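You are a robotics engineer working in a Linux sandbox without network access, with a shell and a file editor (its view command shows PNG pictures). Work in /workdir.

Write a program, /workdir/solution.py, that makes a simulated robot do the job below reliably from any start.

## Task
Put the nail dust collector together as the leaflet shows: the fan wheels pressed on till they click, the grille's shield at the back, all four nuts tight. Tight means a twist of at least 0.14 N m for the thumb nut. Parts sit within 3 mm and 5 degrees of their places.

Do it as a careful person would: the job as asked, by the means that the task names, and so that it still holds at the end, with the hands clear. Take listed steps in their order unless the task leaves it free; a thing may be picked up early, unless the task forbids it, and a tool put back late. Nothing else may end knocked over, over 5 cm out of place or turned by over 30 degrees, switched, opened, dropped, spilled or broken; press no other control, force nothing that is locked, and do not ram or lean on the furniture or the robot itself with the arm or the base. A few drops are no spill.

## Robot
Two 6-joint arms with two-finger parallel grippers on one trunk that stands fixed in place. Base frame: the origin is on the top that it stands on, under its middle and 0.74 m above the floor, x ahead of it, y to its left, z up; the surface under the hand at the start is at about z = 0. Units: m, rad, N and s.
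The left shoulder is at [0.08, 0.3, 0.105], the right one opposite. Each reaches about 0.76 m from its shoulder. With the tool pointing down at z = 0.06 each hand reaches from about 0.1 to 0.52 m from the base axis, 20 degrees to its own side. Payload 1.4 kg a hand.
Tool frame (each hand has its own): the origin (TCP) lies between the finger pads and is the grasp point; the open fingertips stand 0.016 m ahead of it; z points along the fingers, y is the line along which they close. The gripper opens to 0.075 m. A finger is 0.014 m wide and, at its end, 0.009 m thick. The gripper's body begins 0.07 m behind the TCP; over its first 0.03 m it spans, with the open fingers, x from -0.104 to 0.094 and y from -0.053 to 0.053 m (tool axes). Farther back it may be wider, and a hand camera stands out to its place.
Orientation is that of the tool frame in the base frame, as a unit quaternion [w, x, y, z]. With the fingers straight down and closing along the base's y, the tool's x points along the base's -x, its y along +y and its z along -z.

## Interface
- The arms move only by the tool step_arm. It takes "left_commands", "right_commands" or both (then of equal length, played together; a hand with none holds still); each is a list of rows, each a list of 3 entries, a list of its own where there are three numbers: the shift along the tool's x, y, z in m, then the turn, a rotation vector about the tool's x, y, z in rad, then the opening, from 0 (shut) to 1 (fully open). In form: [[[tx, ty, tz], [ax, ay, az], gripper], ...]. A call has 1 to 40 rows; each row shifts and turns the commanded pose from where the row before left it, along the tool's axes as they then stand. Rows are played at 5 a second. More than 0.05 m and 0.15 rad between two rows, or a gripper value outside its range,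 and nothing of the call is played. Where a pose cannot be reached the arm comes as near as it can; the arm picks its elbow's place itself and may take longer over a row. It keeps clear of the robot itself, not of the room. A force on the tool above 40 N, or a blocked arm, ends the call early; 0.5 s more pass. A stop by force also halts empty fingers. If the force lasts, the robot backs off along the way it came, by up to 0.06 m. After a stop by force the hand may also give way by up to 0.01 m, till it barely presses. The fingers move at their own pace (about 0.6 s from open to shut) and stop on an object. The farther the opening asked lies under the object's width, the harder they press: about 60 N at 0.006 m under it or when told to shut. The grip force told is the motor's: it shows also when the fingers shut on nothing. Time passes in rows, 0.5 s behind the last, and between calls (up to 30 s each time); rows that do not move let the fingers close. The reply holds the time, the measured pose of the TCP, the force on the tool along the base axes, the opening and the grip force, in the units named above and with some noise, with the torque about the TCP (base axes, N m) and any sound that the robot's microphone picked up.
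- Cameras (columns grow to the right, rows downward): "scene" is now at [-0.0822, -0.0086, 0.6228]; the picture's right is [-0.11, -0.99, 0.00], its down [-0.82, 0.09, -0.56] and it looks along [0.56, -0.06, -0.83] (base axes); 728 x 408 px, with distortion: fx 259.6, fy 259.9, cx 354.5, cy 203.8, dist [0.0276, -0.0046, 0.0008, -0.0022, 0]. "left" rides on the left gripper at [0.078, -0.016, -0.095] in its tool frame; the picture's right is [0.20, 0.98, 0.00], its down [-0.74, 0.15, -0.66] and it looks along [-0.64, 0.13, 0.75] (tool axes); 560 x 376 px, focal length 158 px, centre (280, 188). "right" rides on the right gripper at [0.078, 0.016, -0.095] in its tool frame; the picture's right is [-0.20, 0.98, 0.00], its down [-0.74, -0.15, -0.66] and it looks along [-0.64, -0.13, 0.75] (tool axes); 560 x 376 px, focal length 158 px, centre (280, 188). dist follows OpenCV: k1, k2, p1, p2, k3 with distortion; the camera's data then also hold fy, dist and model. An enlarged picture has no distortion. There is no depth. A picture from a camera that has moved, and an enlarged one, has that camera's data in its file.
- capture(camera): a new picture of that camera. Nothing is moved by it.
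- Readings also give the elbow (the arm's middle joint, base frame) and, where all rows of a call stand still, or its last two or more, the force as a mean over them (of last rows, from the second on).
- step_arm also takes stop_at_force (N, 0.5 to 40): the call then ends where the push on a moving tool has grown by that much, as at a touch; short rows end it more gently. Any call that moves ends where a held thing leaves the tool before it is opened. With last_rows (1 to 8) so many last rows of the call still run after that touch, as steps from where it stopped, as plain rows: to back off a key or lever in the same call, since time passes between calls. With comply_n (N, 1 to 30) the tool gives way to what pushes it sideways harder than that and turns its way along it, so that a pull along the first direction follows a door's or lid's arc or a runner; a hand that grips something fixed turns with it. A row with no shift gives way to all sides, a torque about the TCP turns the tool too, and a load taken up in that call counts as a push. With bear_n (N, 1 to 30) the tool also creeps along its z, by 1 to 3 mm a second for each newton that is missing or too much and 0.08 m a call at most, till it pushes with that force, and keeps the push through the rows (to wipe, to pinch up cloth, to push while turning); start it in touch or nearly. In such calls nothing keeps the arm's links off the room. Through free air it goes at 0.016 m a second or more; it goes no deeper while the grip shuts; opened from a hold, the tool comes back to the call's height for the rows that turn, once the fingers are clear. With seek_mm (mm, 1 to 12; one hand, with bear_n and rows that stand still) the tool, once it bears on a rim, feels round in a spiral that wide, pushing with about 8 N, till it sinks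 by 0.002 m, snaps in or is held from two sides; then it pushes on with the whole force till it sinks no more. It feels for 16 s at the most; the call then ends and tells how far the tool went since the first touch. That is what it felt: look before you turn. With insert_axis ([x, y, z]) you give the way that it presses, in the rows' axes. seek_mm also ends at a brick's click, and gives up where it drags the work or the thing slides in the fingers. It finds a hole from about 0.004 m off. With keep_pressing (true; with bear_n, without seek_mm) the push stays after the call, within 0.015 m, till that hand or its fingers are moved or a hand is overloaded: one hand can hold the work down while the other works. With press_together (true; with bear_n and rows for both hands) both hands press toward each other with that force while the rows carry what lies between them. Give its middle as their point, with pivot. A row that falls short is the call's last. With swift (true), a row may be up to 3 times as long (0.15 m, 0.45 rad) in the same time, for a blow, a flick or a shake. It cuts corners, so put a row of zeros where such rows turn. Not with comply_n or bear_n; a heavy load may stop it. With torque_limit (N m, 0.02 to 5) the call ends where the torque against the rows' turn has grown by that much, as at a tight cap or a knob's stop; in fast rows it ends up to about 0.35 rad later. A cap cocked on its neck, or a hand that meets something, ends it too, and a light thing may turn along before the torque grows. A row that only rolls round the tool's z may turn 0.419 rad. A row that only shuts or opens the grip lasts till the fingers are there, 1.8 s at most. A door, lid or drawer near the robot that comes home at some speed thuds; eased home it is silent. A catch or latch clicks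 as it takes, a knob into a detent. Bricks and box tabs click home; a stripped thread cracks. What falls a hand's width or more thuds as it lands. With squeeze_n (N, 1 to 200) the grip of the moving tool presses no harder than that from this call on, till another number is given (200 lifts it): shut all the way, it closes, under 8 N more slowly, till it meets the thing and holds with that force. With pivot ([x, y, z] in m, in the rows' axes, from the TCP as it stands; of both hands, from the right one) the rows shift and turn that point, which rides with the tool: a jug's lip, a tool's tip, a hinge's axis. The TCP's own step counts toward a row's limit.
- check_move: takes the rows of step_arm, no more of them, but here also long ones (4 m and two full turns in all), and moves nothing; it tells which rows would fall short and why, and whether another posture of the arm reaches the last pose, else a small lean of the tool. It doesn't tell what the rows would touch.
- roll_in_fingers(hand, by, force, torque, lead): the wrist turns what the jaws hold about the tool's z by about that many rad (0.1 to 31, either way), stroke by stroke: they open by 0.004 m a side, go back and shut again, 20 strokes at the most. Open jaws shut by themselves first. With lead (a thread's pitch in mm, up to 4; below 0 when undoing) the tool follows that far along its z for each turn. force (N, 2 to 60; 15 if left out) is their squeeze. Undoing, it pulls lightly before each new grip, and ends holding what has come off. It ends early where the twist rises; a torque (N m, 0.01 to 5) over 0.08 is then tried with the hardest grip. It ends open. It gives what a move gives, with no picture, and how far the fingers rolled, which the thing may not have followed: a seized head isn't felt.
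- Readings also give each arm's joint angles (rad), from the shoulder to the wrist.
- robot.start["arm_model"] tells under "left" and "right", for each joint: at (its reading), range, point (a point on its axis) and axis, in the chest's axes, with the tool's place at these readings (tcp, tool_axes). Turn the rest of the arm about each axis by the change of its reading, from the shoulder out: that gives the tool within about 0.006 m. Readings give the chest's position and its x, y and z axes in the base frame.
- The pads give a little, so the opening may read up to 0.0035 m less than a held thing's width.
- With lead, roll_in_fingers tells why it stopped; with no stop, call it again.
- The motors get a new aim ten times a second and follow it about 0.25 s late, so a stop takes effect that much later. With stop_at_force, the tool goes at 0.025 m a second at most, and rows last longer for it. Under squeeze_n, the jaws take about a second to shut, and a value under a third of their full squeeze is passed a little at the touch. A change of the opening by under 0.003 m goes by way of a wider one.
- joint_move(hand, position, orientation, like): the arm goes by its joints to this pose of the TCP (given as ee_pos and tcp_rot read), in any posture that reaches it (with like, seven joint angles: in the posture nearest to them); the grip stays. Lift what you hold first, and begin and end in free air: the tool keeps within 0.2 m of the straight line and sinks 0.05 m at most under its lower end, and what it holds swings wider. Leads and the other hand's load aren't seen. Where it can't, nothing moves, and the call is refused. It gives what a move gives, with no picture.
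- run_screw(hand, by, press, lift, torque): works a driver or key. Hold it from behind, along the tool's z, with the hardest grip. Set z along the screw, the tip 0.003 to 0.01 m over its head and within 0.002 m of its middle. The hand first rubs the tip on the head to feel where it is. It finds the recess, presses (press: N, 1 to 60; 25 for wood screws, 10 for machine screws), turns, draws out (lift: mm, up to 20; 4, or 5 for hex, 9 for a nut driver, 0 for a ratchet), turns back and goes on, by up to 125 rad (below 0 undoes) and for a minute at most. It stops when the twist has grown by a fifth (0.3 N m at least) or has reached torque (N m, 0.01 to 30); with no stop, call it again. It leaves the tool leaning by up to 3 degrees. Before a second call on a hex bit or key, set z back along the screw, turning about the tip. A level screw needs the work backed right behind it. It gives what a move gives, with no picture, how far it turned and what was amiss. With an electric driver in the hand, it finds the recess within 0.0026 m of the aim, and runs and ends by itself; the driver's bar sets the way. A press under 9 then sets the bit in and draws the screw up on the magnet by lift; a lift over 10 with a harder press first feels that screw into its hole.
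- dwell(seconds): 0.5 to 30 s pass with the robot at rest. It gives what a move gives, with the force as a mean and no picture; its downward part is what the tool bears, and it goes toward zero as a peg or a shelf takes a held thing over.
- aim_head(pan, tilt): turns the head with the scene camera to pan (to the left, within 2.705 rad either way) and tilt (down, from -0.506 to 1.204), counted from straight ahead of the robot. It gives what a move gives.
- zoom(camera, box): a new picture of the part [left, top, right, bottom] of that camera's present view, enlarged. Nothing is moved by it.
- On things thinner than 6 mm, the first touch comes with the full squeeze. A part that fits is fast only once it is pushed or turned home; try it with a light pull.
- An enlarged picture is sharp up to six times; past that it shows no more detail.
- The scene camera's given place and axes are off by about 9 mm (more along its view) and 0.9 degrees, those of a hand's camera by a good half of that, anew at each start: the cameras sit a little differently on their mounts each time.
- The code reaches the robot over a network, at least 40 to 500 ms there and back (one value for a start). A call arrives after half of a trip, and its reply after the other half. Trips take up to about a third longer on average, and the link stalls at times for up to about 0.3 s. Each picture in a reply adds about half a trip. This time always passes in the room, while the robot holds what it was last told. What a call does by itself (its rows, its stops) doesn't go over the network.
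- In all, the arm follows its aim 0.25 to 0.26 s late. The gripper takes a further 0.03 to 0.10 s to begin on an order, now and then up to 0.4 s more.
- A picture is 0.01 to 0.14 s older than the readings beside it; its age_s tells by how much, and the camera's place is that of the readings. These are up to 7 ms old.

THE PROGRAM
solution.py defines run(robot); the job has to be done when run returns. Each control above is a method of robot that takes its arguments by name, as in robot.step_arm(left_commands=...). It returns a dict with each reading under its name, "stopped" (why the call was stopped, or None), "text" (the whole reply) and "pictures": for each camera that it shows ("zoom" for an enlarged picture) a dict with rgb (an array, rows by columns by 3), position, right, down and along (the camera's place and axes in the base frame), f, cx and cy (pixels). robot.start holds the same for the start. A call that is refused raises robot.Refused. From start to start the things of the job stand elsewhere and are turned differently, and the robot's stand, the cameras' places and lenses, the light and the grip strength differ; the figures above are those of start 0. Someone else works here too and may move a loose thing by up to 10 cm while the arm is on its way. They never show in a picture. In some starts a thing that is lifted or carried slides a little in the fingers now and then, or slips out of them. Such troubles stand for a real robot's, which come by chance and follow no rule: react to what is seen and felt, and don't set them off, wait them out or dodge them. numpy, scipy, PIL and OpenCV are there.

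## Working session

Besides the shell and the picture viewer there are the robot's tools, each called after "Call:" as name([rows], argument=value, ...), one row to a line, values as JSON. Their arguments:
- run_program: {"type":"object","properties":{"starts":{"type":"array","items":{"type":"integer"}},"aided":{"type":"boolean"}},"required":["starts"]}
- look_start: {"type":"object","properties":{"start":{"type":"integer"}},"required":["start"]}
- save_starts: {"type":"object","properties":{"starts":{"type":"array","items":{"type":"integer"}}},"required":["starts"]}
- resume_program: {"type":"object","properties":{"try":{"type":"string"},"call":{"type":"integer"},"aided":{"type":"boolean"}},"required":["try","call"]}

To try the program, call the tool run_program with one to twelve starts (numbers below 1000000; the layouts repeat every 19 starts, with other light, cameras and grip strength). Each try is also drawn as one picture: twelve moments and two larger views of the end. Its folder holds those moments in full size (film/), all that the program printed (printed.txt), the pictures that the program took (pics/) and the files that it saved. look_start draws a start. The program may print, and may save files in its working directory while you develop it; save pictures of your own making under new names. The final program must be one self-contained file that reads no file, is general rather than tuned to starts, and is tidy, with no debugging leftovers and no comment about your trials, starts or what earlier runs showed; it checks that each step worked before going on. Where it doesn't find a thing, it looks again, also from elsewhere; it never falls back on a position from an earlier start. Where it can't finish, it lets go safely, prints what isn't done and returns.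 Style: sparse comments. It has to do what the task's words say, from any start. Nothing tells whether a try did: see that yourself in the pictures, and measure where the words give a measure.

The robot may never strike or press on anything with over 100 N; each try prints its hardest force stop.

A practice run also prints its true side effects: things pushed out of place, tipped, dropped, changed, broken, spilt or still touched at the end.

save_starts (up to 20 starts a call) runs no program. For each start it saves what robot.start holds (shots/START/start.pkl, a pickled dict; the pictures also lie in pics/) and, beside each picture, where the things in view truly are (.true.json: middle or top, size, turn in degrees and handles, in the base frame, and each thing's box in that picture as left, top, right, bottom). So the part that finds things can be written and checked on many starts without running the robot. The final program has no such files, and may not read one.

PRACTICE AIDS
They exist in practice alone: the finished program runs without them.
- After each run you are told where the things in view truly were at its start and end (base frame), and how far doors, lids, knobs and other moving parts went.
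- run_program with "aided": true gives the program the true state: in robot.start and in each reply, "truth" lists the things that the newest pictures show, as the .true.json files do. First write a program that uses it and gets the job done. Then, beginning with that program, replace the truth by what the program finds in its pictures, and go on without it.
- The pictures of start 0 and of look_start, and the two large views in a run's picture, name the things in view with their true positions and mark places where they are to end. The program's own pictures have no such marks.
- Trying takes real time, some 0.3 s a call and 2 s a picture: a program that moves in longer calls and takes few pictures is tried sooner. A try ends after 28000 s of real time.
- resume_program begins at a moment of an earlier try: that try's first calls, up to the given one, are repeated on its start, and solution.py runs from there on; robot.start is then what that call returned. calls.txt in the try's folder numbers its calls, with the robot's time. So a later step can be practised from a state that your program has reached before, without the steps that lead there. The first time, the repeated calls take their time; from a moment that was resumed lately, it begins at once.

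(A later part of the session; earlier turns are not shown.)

```bash
cd /workdir && cp solution.py bak/solution_dev_050.py && python3 dev/final.py && wc solution.py && sed -n 1,620p solution.py
```

```text
never used: []
long lines: 0 of 2460
  2460  15316 117860 solution.py
"""Assembles the nail dust collector with the right arm."""
import re
from contextlib import suppress
from functools import cached_property
from itertools import islice, product

import cv2
import numpy as np

MM = 1e-3
DEG = np.pi / 180
UP = np.array([0, 0, 1.])


# ---------------------------------------------------------------- geometry

def unit(v):
    v = np.asarray(v, float)
    return v / np.maximum(np.linalg.norm(v, axis=-1, keepdims=True), 1e-12)


def skew(v):
    return np.array([[0, -v[2], v[1]], [v[2], 0, -v[0]], [-v[1], v[0], 0]])


def rot(v):
    return cv2.Rodrigues(np.asarray(v, float))[0]


def rotvec(R):
    v = np.array([R[2, 1] - R[1, 2], R[0, 2] - R[2, 0], R[1, 0] - R[0, 1]]) / 2
    sine, cosine = np.linalg.norm(v), (np.trace(R) - 1) / 2
    return v * np.arctan2(sine, cosine) / max(sine, 1e-12) if cosine > -.9 else cv2.Rodrigues(R)[0].ravel()


def pose(p=(0, 0, 0), R=None):
    T = np.eye(4)
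    T[:3, 3] = p
    if R is not None:
        T[:3, :3] = R
    return T


def flat(x, y, yaw=0., z=0.):
    return pose([x, y, z], rot([0, 0, yaw]))


def inv(T):
    return pose(-T[:3, :3].T @ T[:3, 3], T[:3, :3].T)


def move(T, P):
    return np.asarray(P, float) @ T[:3, :3].T + T[:3, 3]


def twist(x):
    return pose(x[:3], rot(x[3:6]))


def untwist(T):
    return np.r_[T[:3, 3], rotvec(T[:3, :3])]


def adjoint(T):
    R = T[:3, :3]
    return np.block([[R, skew(T[:3, 3]) @ R], [np.zeros((3, 3)), R]])


def raised(T, height):
    return pose(height * UP) @ T


def yaw_of(T):
    return np.arctan2(T[1, 0] - T[0, 1], T[0, 0] + T[1, 1])


def lean_of(T):
    return np.arccos(np.clip(T[2, 2], -1, 1))


def levelled(T, z=0.):
    return flat(T[0, 3], T[1, 3], yaw_of(T), z)


def on_level(T, eye, level):
    """A small part seen at T, slid along the line of sight to the height of another pose and turned like it."""
    middle = .01 * UP
    a, b = move(inv(level), eye), move(inv(level) @ T, middle)
    return level @ pose(a + (b - a) * (a[2] - middle[2]) / (a[2] - b[2]) - middle)


def wrap(angle, period=2 * np.pi):
    return (angle + period / 2) % period - period / 2


def angle_between(A, B):
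    return np.linalg.norm(rotvec(A[:3, :3].T @ B[:3, :3]))


def apart(A, B):
    return np.linalg.norm(A[:2, 3] - B[:2, 3])


# ---------------------------------------------------------------- kinematics of the right arm

FOOT = np.array([.06, -.3])
JOINT_POINTS = np.array([[.06, -.3, .064], [.08, -.3, .105], [.08, -.3, .369],
                         [.325, -.3, .429], [.3989, -.3, .429], [.4343, -.3, .429]])
JOINT_AXES = np.array([[0, 0, 1.], [0, 1, 0], [0, 1, 0], [0, 1, 0], [0, 0, -1], [1, 0, 0]])
Q_ZERO = np.array([0, 0, 1, 0, 1, 0]) * np.pi / 2
Q_LOW = np.array([-1.2, -1.45, .52, -1.46, .4, -1.96])
Q_HIGH = np.array([2.2, 1.95, 2.95, 1.46, 2.74, 1.96])
TOOL_ZERO = pose([.5653, -.3, .385], [[0, 0, 1], [0, 1, 0], [-1, 0, 0]])
BASE, SHOULDER = np.eye(6)[:2]
# The fingers as a stack of blocks: distance from the tip, extent backward and thickness, in mm.
FINGER = (0, 8, 9), (14.5, 32, 9.5), (32, 60, 17), (56, 92, 24)
# How far the arm stands from its nominal place; the calibration fills it in.
STAND = np.zeros(3)


def chain(q):
    """Tool pose, and a point on each joint's axis with its direction."""
    R, t = np.eye(3), STAND
    points, axes = [], []
    for p, a, angle in zip(JOINT_POINTS, JOINT_AXES, q - Q_ZERO):
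        points.append(R @ p + t)
        axes.append(R @ a)
        R = R @ rot(a * angle)
        t = points[-1] - R @ p
    return pose(t, R) @ TOOL_ZERO, np.array(points), np.array(axes)


def fk(q):
    return chain(q)[0]


def ik(T, slack=0.):
    wrist = move(T, [-.044, 0, -.1664]) - STAND
    q1 = np.arctan2(*(wrist[:2] - FOOT)[::-1])
    R = rot([0, 0, -q1]) @ T[:3, :3] @ TOOL_ZERO[:3, :3].T
    pitch = np.arctan2(-R[2, 0], R[0, 0])
    r = np.hypot(*(wrist[:2] - FOOT)) - .02 - .0739 * np.cos(pitch)
    z = wrist[2] - .105 + .0739 * np.sin(pitch)
    upper, fore = .264, np.hypot(.245, .06)
    cosine = (r * r + z * z - upper * upper - fore * fore) / (2 * upper * fore)
    if abs(cosine) > 1:
        return None
    bend = np.arccos(cosine)
    q2 = np.arctan2(r, z) - np.arctan2(fore * np.sin(bend), upper + fore * cosine)
    q3 = bend + np.arctan2(.06, .245)
    q = np.array([q1, q2, q3, pitch - q2 - q3 + np.pi / 2,
                  np.arccos(np.clip(R[1, 0], -1, 1)), np.arctan2(-R[1, 2], R[1, 1])])
    return q if np.all(q > Q_LOW - slack) and np.all(q < Q_HIGH + slack) else None


def sag(q):
    """How far the links bend beyond the motors under their own weight."""
    T, points, axes = chain(q)
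    centres = np.array([points[1:3].mean(0), points[2:4].mean(0), points[4], move(T, [-.03, 0, -.09])])
    masses = np.array([1.2, 1, .4, .9]) * (np.arange(6)[:, None] < [2, 3, 4, 6])
    levers = masses @ centres - masses.sum(1, keepdims=True) * points
    return np.cross(levers, axes)[:, 2] * 9.8 * np.array([0, .07, .08, .2, .3, 0]) * DEG


def shifted(q, step):
    """The posture that moves the tool by a small step, giving up some of its direction at a joint's limit."""
    goal = pose(step) @ fk(q)
    exact = ik(goal)
    if exact is not None:
        return exact
    for _ in range(3):
        T, points, axes = chain(q)
        J = np.c_[np.cross(axes, T[:3, 3] - points), axes * .05].T
        miss = np.r_[goal[:3, 3] - T[:3, 3], rotvec(goal[:3, :3] @ T[:3, :3].T) * .05]
        for _ in range(2):
            new = q + J.T @ np.linalg.solve(J @ J.T + 1e-5 * np.eye(6), miss)
            J = J * ((new > Q_LOW) & (new < Q_HIGH))
        q = np.clip(new, Q_LOW, Q_HIGH)
    return q


def above(q, height):
    for _ in range(4):
        q = shifted(q, UP * height / 4)
    return q


def polar(reach, bearing):
    return FOOT + reach * np.array([np.cos(bearing), np.sin(bearing)])


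def reach_of(T):
    return np.linalg.norm(T[:2, 3] - FOOT)


def bearing_of(T):
    return np.arctan2(*(T[:2, 3] - FOOT)[::-1])


def hand_points(gap):
    """Points on the surface of the fingers, the gripper's body and its camera, in the tool frame."""
    points = []
    for s, back, thick in FINGER:
        for side, y in product((-1, 1), gap / MM / 2 + np.linspace(0, thick, 2 + (thick > 10))):
            points += [(x, side * y, 16 - s) for x in np.linspace(-back, 7 + s * .08, int(back / 7) + 2)]
            points += [(8 + s * .08, side * y, 8 - s * 1.1)]
    points += [(x, y, z) for x in (-104, -75, -45, -15, 16) for y in (-53, -26, 0, 26, 53) for z in (-70, -100)]
    points += [(x, y, z) for x in (45, 70, 96) for y in (-3, 37) for z in (-84, -120)]
    points += [(x - 44, y, z) for x, y in ((38, 0), (0, 38), (-38, 0), (0, -38)) for z in (-135, -175)]
    return np.array(points) * MM


# ---------------------------------------------------------------- shapes of the parts

class Shape:
    """Upright boxes (x, y, width, depth, top) and discs (x, y, diameter, top) in mm; later ones override earlier."""

    def __init__(self, *prisms, slatted=False):
        self.prisms, self.slatted = [np.array(p, float) * MM for p in prisms], slatted
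        self.top = max(p[-1] for p in self.prisms)
        self.half = np.max([np.abs(p[:2]) + (p[2:4] if len(p) == 5 else p[2]) / 2 for p in self.prisms], 0)
        self.round = len(self.prisms[0]) == 4

    def height(self, xy):
        h = np.zeros(xy.shape[:-1])
        for p in self.prisms:
            dx, dy = np.abs(xy[..., 0] - p[0]), np.abs(xy[..., 1] - p[1])
            h[np.hypot(dx, dy) < p[2] / 2 if len(p) == 4 else (dx < p[2] / 2) & (dy < p[3] / 2)] = p[-1]
        return h

    @cached_property
    def grid(self):
        gx, gy = (np.arange(-h - MM, h + MM, MM / 2) for h in self.half)
        return self.height(np.stack(np.meshgrid(gx, gy, indexing='ij'), -1))

    def lookup(self, xy):
        i = np.clip(np.rint((xy + self.half + MM) / (MM / 2)).astype(int), 0, np.array(self.grid.shape) - 1)
        return self.grid[i[..., 0], i[..., 1]]

    @cached_property
    def sole(self):
        gx, gy = (np.linspace(-h, h, int(h / .008) + 3) for h in self.half)
        xy = np.stack(np.meshgrid(gx, gy), -1).reshape(-1, 2)
        if self.round:
            xy = unit(xy) * np.abs(xy).max(1, keepdims=True)
        return np.c_[xy, np.zeros(len(xy))]

    @cached_property
    def skin(self):
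        return np.vstack([self.sole, self.edges[::5, :3]])

    @staticmethod
    def upright_edge(xy, low, high):
        z = np.linspace(low, high, max(0, int((high - low) / MM)) + 2)[2:-2]
        return np.c_[np.tile(xy, (len(z), 1)), z, np.tile([0, 0, 1, 1], (len(z), 1))]

    @cached_property
    def edges(self):
        """Rows of point, direction and the height of the wall that stands on the edge (1 where none does)."""
        edges = []
        for p in self.prisms:
            if len(p) == 4:
                a = np.linspace(0, 2 * np.pi, max(24, int(2 * np.pi * p[2] / MM)), endpoint=False)
                out = np.c_[np.cos(a), np.sin(a)]
                xy = p[:2] + out * p[2] / 2
            else:
                xy, out = [], []
                for n in np.array([[1., 0], [0, 1], [-1, 0], [0, -1]]):
                    t = n[::-1] * [-1, 1]
                    s = np.linspace(-1, 1, int(abs(t @ p[2:4]) / MM) + 2)[1:-1, None]
                    xy.append(p[:2] + (n + s * t) * p[2:4] / 2)
                    out.append(np.tile(n, (len(s), 1)))
                    corner = p[:2] + (n + t) * p[2:4] / 2
                    h = np.sort(self.height(corner + np.array([[1, 1], [1, -1], [-1, 1], [-1, -1]]) * .2 * MM))
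                    edges.append(self.upright_edge(corner, *(h[2:] if h[3] - h[2] > h[1] - h[0] else h[:2])))
                xy, out = np.vstack(xy), np.vstack(out)
            inner, outer = self.height(xy - out * .2 * MM), self.height(xy + out * .2 * MM)
            wall = np.abs(inner - outer)
            ok = (wall > .1 * MM) & (inner == p[-1])
            along = np.c_[-out[:, 1], out[:, 0], 0 * wall]
            edges.append(np.c_[xy, np.maximum(inner, outer), along, np.ones(len(xy))][ok])
            edges.append(np.c_[xy, np.minimum(inner, outer), along, wall][ok])
        return np.vstack(edges)

    def outline(self, eye):
        edges = [self.edges]
        for p in self.prisms:
            d = eye[:2] - p[:2]
            if len(p) == 4 and np.hypot(*d) > p[2]:
                for a in np.arctan2(d[1], d[0]) + np.array([1, -1]) * np.arccos(p[2] / 2 / np.hypot(*d)):
                    n = np.array([np.cos(a), np.sin(a)])
                    heights = self.lookup(p[:2] + n * (p[2] / 2 + np.array([[.45], [-.45]]) * MM))
                    edges.append(self.upright_edge(p[:2] + n * p[2] / 2, *heights))
        return np.vstack(edges)

    def solid(self, X):
        return self.lookup(X[..., :2]) > np.maximum(X[..., 2], 0) + .4 * MM

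    def hides(self, P, eye, skip=1.2 * MM):
        ray = unit(eye - P) + 1e-9
        a, b = (np.r_[-self.half, 0] - P) / ray, (np.r_[self.half, self.top] - P) / ray
        near, far = np.maximum(np.minimum(a, b).max(1), skip), np.maximum(a, b).min(1)
        hit = np.flatnonzero(far > near)
        s = near[hit, None] + (far - near)[hit, None] * np.linspace(0, 1, 40) ** 1.5
        X = P[hit, None] + ray[hit, None] * s[..., None]
        hidden = np.zeros(len(P), bool)
        hidden[hit] = self.solid(X).any(1)
        return hidden


def ring(diameter, z):
    a = np.linspace(0, 2 * np.pi, 96, endpoint=False)
    return np.c_[np.cos(a) * diameter / 2, np.sin(a) * diameter / 2, 0 * a + z, -np.sin(a), np.cos(a), 0 * a, 0 * a + 1]


def silhouette(skin, eye):
    X = (skin - eye) @ np.linalg.svd([skin.mean(0) - eye])[2].T
    hull = skin[cv2.convexHull((X[:, 1:] / X[:, :1]).astype(np.float32), returnPoints=False).ravel()]
    steps = np.roll(hull, -1, 0) - hull
    counts = (np.linalg.norm(steps, axis=1) / MM * 2).astype(int) + 1
    P = np.vstack([a + np.outer(np.arange(n) / n, step) for a, step, n in zip(hull, steps, counts)])
    return np.c_[P, np.repeat(unit(steps), counts, 0), np.ones(len(P))]


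class Knob(Shape):
    """Too dark to show more than its outline, which begins at the height of its underside."""

    def __init__(self, underside, *discs):
        super().__init__(*discs)
        self.rings = np.array([ring(self.prisms[0][2], underside * MM)] + [ring(*p[2:]) for p in self.prisms])

    def outline(self, eye):
        return silhouette(np.vstack(self.rings)[:, :3], eye)


class FallenKnob(Knob):
    """Tipped over, it also shows its faces and the boss that it stood on."""
    BOSS, UNDERSIDE, BORE = 12 * MM, 4.6 * MM, 5 * MM

    def __init__(self, *discs):
        super().__init__(self.UNDERSIDE / MM, *discs)
        self.boss = np.vstack([ring(self.BOSS, 0), ring(self.BOSS, self.UNDERSIDE)])[:, :3]
        self.skin = np.vstack([self.boss, *self.rings[..., :3]])

    def outline(self, eye):
        faces = [ring(self.BOSS, 0), ring(self.BORE, 0)] * int(eye[2] < 0) + [self.rings[-1]] * int(eye[2] > self.top)
        return np.vstack([super().outline(eye), silhouette(self.boss, eye), *faces, *self.rings[:int(eye[2] < 0)]])

    def solid(self, X):
        within = (X[..., 2] > self.UNDERSIDE + .4 * MM) | (np.hypot(X[..., 0], X[..., 1]) < self.BOSS / 2 - .4 * MM)
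        return super().solid(X) & within


class Cushion(Shape):
    """A rounded block on a plate."""

    def __init__(self, plate, radii, top, powers):
        super().__init__((0, 0, 2 * radii[0], 2 * radii[1], top - 5), (0, 0, 1.8 * radii[0], 1.6 * radii[1], top))
        self.plate, self.radii, self.powers = Shape((0, 0, *plate)), np.array(radii) * MM, powers
        self.middle = (top - radii[2]) * MM * UP
        a, b = np.meshgrid(np.linspace(0, 2 * np.pi, 73), np.linspace(-1.5, 1.5, 31))
        rays = np.dstack([np.cos(a) * np.cos(b), np.sin(a) * np.cos(b), np.sin(b)]).reshape(-1, 3) * self.radii
        self.skin = self.middle + rays / self.gauge(self.middle + rays)[:, None]

    def gauge(self, X, inset=0.):
        (x, y, z), (m, n) = np.moveaxis(np.abs(X - self.middle) / (self.radii - inset), -1, 0), self.powers
        return ((x ** m + y ** m) ** (n / m) + z ** n) ** (1 / n)

    def solid(self, X):
        return self.plate.solid(X) | (self.gauge(X, .25 * MM) < 1)

    def outline(self, eye):
        return np.vstack([self.plate.edges, silhouette(self.skin, eye)])


WELLS = [(-43.4, 29.5), (43.4, 29.5)]
STUDS = [(x, 29.5 + y) for x in (-98, 98) for y in (-36, 36)]
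PINS = [*[(x, y, 4.6, 78.5) for x, y in STUDS], (-60, -57, 8, 46.4), (60, -57, 8, 46.4)]
SHAPES = {
    'case': Shape((0, -53.1, 220, 58.6, 42), (0, 29.3, 220, 106.2, 64.8), (0, 29.5, 171.5, 85.7, 41.4),
                  *[(x, y, d, z) for x, y in WELLS for d, z in ((78, 5.5), (43.1, 16.4), (36.1, 7.7))], *PINS),
    'closed': Shape((0, -53.1, 220, 58.6, 42), (0, 29.4, 220.6, 106.8, 64.8), (0, 29.4, 220, 106, 67.8),
                    (0, 29.5, 172, 86, 67.5), (0, 78.3, 100, 3.2, 92.8), *PINS),
    'motor': Shape((0, 0, 31.8, 18.6), (0, 0, 26.7, 19.7), (0, 0, 10, 19.9), (0, 0, 4.8, 27.5)),
    'wheel': Shape((0, 0, 73, 6.4), (0, 0, 70.1, 6.2), (0, 0, 23.3, 16)),
    'guard': Shape((0, 0, 169.6, 83.7, 2.8), (0, 0, 5.2, 83.7, 22)),
    'filter': Shape((0, 0, 78.4, 83.2, 8.8), (0, 0, 74.3, 78.4, 8.6), (0, 0, 6.2, 40.3, 20.3)),
    'grille': Shape((0, 0, 220, 106, 3), (0, 0, 172, 86, 2.7), (0, 48.8, 100, 3.2, 28),
                    *[(x, y - 29.5, 6.4, 0) for x, y in STUDS] * 3, slatted=True),
    'nut': Knob(5.3, (0, 0, 21.5, 14.7), (0, 0, 20.2, 16.5)),
    'rest': Cushion((192, 41.7, 13), (98.2, 22.5, 13.2), 35.4, (6.2, 3.7)),
    'leaflet': Shape(*[(4, 4 * i, 436, 193 - 8 * i, 14.5 * i + 6) for i in range(19)]),
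}
FALLEN = dict(SHAPES, nut=FallenKnob((0, 0, 21.5, 15.3), (0, 0, 19.6, 16.5)))
# The parts that may come to rest any way up, and those that may land on their backs.
TUMBLERS, PLATES = ('motor', 'nut'), ('guard', 'filter', 'grille')


# ---------------------------------------------------------------- pictures and edge fitting

class View:
    def __init__(self, picture):
        rgb = np.asarray(picture['rgb'])
        self.f, self.centre = picture['f'], np.array([picture['cx'], picture['cy']]) - .5
        if picture.get('dist') is not None:
            ideal = np.array([[self.f, 0, self.centre[0]], [0, self.f, self.centre[1]], [0, 0, 1]])
            real = ideal.copy()
            real[1, 1] = picture['fy']
            rgb = cv2.undistort(rgb, real, np.asarray(picture['dist'], float), None, ideal)
        self.rgb = rgb
        self.size = np.array(rgb.shape[1::-1])
        self.log = np.log(cv2.GaussianBlur(rgb.astype(np.float32), (0, 0), .7) + 40)
        U, _, V = np.linalg.svd(np.c_[picture['right'], picture['down'], picture['along']])
        self.T = pose(picture['position'], U @ V)
        self.mask = np.zeros(rgb.shape[:2], np.uint8)

    def project(self, X):
        return X[..., :2] / np.maximum(X[..., 2:], 1e-3) * self.f + self.centre

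    def shows(self, u, border=3):
        i = np.rint(np.clip(u, 0, self.size - 1)).astype(int)
        return ((u > border) & (u < self.size - 1 - border)).all(-1) & (self.mask[i[..., 1], i[..., 0]] == 0)

    def cover(self, X):
        hull = cv2.convexHull(np.clip(self.project(X), -2e4, 2e4).astype(np.int32))
        cv2.fillConvexPoly(self.mask, hull, 1)

    @staticmethod
    def sample(image, u):
        u = u.astype(np.float32)
        return cv2.remap(image, u[..., 0], u[..., 1], cv2.INTER_LINEAR, borderMode=cv2.BORDER_REPLICATE)

    def visible(self, shape, T, others=(), gap=3., most=900):
        """Edge points in sight of a shape at T (camera frame), with their pixels and normals."""
        eye = inv(T)[:3, 3]
        E = shape.outline(eye)
        X = move(T, E[:, :3])
        u = self.project(X)
        along = self.project(X + E[:, 3:6] @ T[:3, :3].T * MM) - u
        normal = unit(along)[:, ::-1] * [-1, 1]
        wall = self.project(X + np.outer(np.minimum(E[:, 6], .02), T[:3, 2])) - u
        ok = (X[:, 2] > .03) & self.shows(u) & ((E[:, 6] == 1) | (np.abs((wall * normal).sum(1)) > 4))
        walk = np.cumsum(np.minimum(np.linalg.norm(np.diff(u, axis=0, prepend=u[:1]), axis=1) / gap, 1))
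        ok &= np.diff(np.floor(walk), prepend=0) > 0
        ok &= np.cumsum(ok) % (ok.sum() // most + 1) == 0
        ok[ok] = ~shape.hides(E[ok, :3], eye)
        for other, place in others:
            ok[ok] = ~other.hides(move(inv(place), X[ok]), inv(place)[:3, 3])
        return E[ok, :3], u[ok], normal[ok]

    def edges(self, u, normal, reach):
        """Offsets and strengths of the three strongest edges along each normal."""
        s = np.arange(-reach - 1, reach + 1.01, .5)
        line = u[:, None] + normal[:, None] * s[:, None]
        along = (normal[:, ::-1] * [-1, 1])[:, None]
        profile = sum(self.sample(self.log, line + along * k) for k in (-1.2, 0, 1.2)) / 3
        slope = np.linalg.norm(profile[:, 2:] - profile[:, :-2], axis=2)
        a, b, c = slope[:, :-2], slope[:, 1:-1], slope[:, 2:]
        peak = np.where((b > a) & (b >= c) & (b > .012) & self.shows(line[:, 2:-2], 1), b, 0)
        offset = s[2:-2] + .25 * (a - c) / np.minimum(a - 2 * b + c, -1e-9)
        best = np.argsort(-peak, 1)[:, :3]
        return np.take_along_axis(offset, best, 1), np.take_along_axis(peak, best, 1)

    def fit(self, shape, T, spread, reaches=(8, 4, 2.5), others=()):
        """Refines T on the picture's edges; spread is its uncertainty in the shape's own axes.

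        Returns the pose, the share of the edges that were found and the information gained.
        """
        guess, prior = T, np.diag(np.asarray(spread, float) ** -2)
        for reach in reaches:
            P, u, normal = self.visible(shape, T, others)
            if len(P) < 12:
                return guess, 0., 0 * prior
            offset, strength = self.edges(u, normal, reach)
            merit = np.minimum(strength / .08, 1) * np.sqrt(strength / np.maximum(strength[:, :1], 1e-9))
            rows = np.arange(len(P))
            for scale in np.geomspace(reach / 1.5, max(reach / 4, .6), 5):
                X = move(T, P)
                miss = ((self.project(X) - u) * normal).sum(1)[:, None] - offset
                vote = merit / (1 + (miss / scale) ** 2) ** 2
                miss, vote = miss[rows, vote.argmax(1)], vote.max(1)
                push = np.c_[normal, -(normal * X[:, :2] / X[:, 2:]).sum(1)] * self.f / X[:, 2:] @ T[:3, :3]
                J = np.c_[push, np.cross(P, push)]
                weighted = J.T * vote / (2 * scale) ** 2
                information = weighted @ J
                T = T @ twist(-np.linalg.solve(information + prior, weighted @ miss + prior @ untwist(inv(guess) @ T)))
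        aligned = np.divide(*self.slopes(self.project(move(T, P))[None], normal))[0] > .85
        found = (np.abs(miss) < 1) & (vote > .05) & aligned
        weakest = np.linalg.eigvals(np.linalg.solve(normal.T @ normal + np.eye(2), normal[found].T @ normal[found]))
        return T, (found.mean() + weakest.real.min()) / 2, information

    @cached_property
    def tints(self):
        r, g, b = np.moveaxis(np.log(cv2.GaussianBlur(self.rgb.astype(np.float32), (0, 0), .6) + 6), 2, 0)
        return np.dstack([r - g, g - b, (r + g + b) / 3])

    @cached_property
    def gradient(self):
        smooth = cv2.GaussianBlur(self.log, (0, 0), 1.2)
        gx, gy = (cv2.Sobel(smooth, cv2.CV_32F, *k) / 8 for k in ((1, 0), (0, 1)))
        return np.dstack([(gx * gx).sum(2), 2 * (gx * gy).sum(2), (gy * gy).sum(2)])

    def slopes(self, u, normal):
        """The squared gradient at each pixel along the normal, and in all."""
        xx, xy, yy = np.moveaxis(self.sample(self.gradient, u), -1, 0)
        a, b = np.moveaxis(normal.astype(np.float32), -1, 0)
        return np.maximum(xx * a * a + xy * a * b + yy * b * b, 0), xx + yy + 1e-9

    def strength(self, u, normal):
        across, total = self.slopes(u, normal)
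        return np.minimum(np.sqrt(across) / .03, 1) * (across / (total + 1e-4)) ** 2

    def search(self, shape, T, span, others=(), count=3):
        """The best matches as (score, pose) when the outline is shifted by up to span pixels."""
        P, _, normal = self.visible(shape, T, others, gap=6, most=500)
        if len(P) < 8:
            return [(0., T)]
        X = move(T, P)
        u = self.project(X)
        pan, tilt = (self.project(X @ rot(a / self.f).T) - u for a in np.eye(3)[:2])
        s = np.arange(-span, span + .1, 1.5)
        score = np.array([self.strength(u + a * pan + s[:, None, None] * tilt, normal).mean(1) for a in s])
        peaks = sorted(np.argwhere(score == cv2.dilate(score, np.ones((3, 3)))), key=lambda p: -score[tuple(p)])
        return [(score[i, j], pose(R=rot(np.array([s[i], s[j], 0]) / self.f)) @ T) for i, j in peaks[:count]]


# ---------------------------------------------------------------- the arm

OPEN = .075
CAMERA = pose([.07785, .01628, -.09543], rot(rotvec(np.array(
    [[-.20294, -.73871, -.64275], [.97919, -.1531, -.13321], [0, -.65641, .75441]]))))
RUN_UP = np.array([.015, -.04, -.035, .035, .03, .03])
STIFFNESS = np.array([80, 80, 80, 10, 10, 10])
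FRICTION = np.array([4, 10, 6, 7, 7, 8]) * 1e-3


class Trouble(Exception):
    pass


class Slipped(Trouble):
    pass


def lead(q, force):
    """How far the aim must lead the joints for the tool to exert a force."""
    T, points, axes = chain(q)
    return np.cross(axes, T[:3, 3] - points) @ force / STIFFNESS


class Arm:
    """Joint angles are true ones (reading plus calibrated error), apart from aim, which the motors are given."""

    def __init__(self, robot):
        self.robot = robot
        self.offset, self.mount = np.zeros(6), CAMERA
        self.lag = FRICTION * np.sign(RUN_UP)
        self.opening, self.heard = OPEN, ''
        self.read(robot.start)
        self.aim = self.reading.copy()

    def read(self, reply):
        self.reply = reply
        self.gap = reply['right_finger_gap']
        self.heard += ' '.join(re.findall(r'heard: (.*)', reply['text']))
        q = np.delete(reply['right_joint angles'], 2)
        T, points, axes = chain(q)
        # The position is given more finely than the angles.
        J = np.cross(axes, T[:3, 3] - points).T
        self.reading = q + J.T @ np.linalg.solve(J @ J.T + .06 * np.eye(3), reply['right_ee_pos'] + STAND - T[:3, 3])
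        return reply

    def error(self, q):
        return self.offset + sag(q)

    @property
    def q(self):
        return self.reading + self.error(self.reading)

    @property
    def tool(self):
        return fk(self.q)

    @property
    def target(self):
        return self.aim + self.error(self.aim)

    def rows(self, aims, opening):
        poses = [fk(q) for q in [self.aim, *aims]]
        steps = [untwist(inv(a) @ b) for a, b in zip(poses, poses[1:])]
        return [[s[:3].tolist(), s[3:].tolist(), float(np.clip(opening / OPEN, 0, 1))] for s in steps]

    def refusals(self, path, opening):
        """Asks the controller which postures of a path it would not reach."""
        rows = self.rows([q - self.error(q) for q in path], opening)
        short = re.search(r'fall short: row ([\d, ]+)', self.robot.check_move(right_commands=rows)['text'])
        return [int(n) - 1 for n in re.findall(r'\d+', short[1])] if short else []

    def allows_path(self, path):
        return not self.refusals(path[::-(len(path) // 39 + 1)][::-1], self.opening)

    def allows(self, q, opening):
        path = [*np.linspace(self.target, above(q, .12), 8)[1:], above(q, .04), q + RUN_UP, q - self.lag]
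        return max(self.refusals(path, opening), default=0) < len(path) - 3

    def play(self, aims, **options):
        """One row for each aim, or more where it is far; returns why the motion was stopped, if it was."""
        fine, most = [self.aim], np.array([.04, .138]) * (3 if 'swift' in options else 1)
        for aim in aims:
            step = np.linalg.norm(untwist(inv(fk(fine[-1])) @ fk(aim)).reshape(2, 3), axis=1)
            fine += list(np.linspace(fine[-1], aim, int((step / most).max()) + 2)[1:])
        for first in range(1, len(fine), 40):
            batch = fine[first:first + 40]
            self.read(self.robot.step_arm(right_commands=self.rows(batch, self.opening), **options))
            self.aim = batch[-1]
            if self.reply['stopped']:
                self.aim = self.reading.copy()
                return self.reply['stopped']

    def fell_short(self):
```

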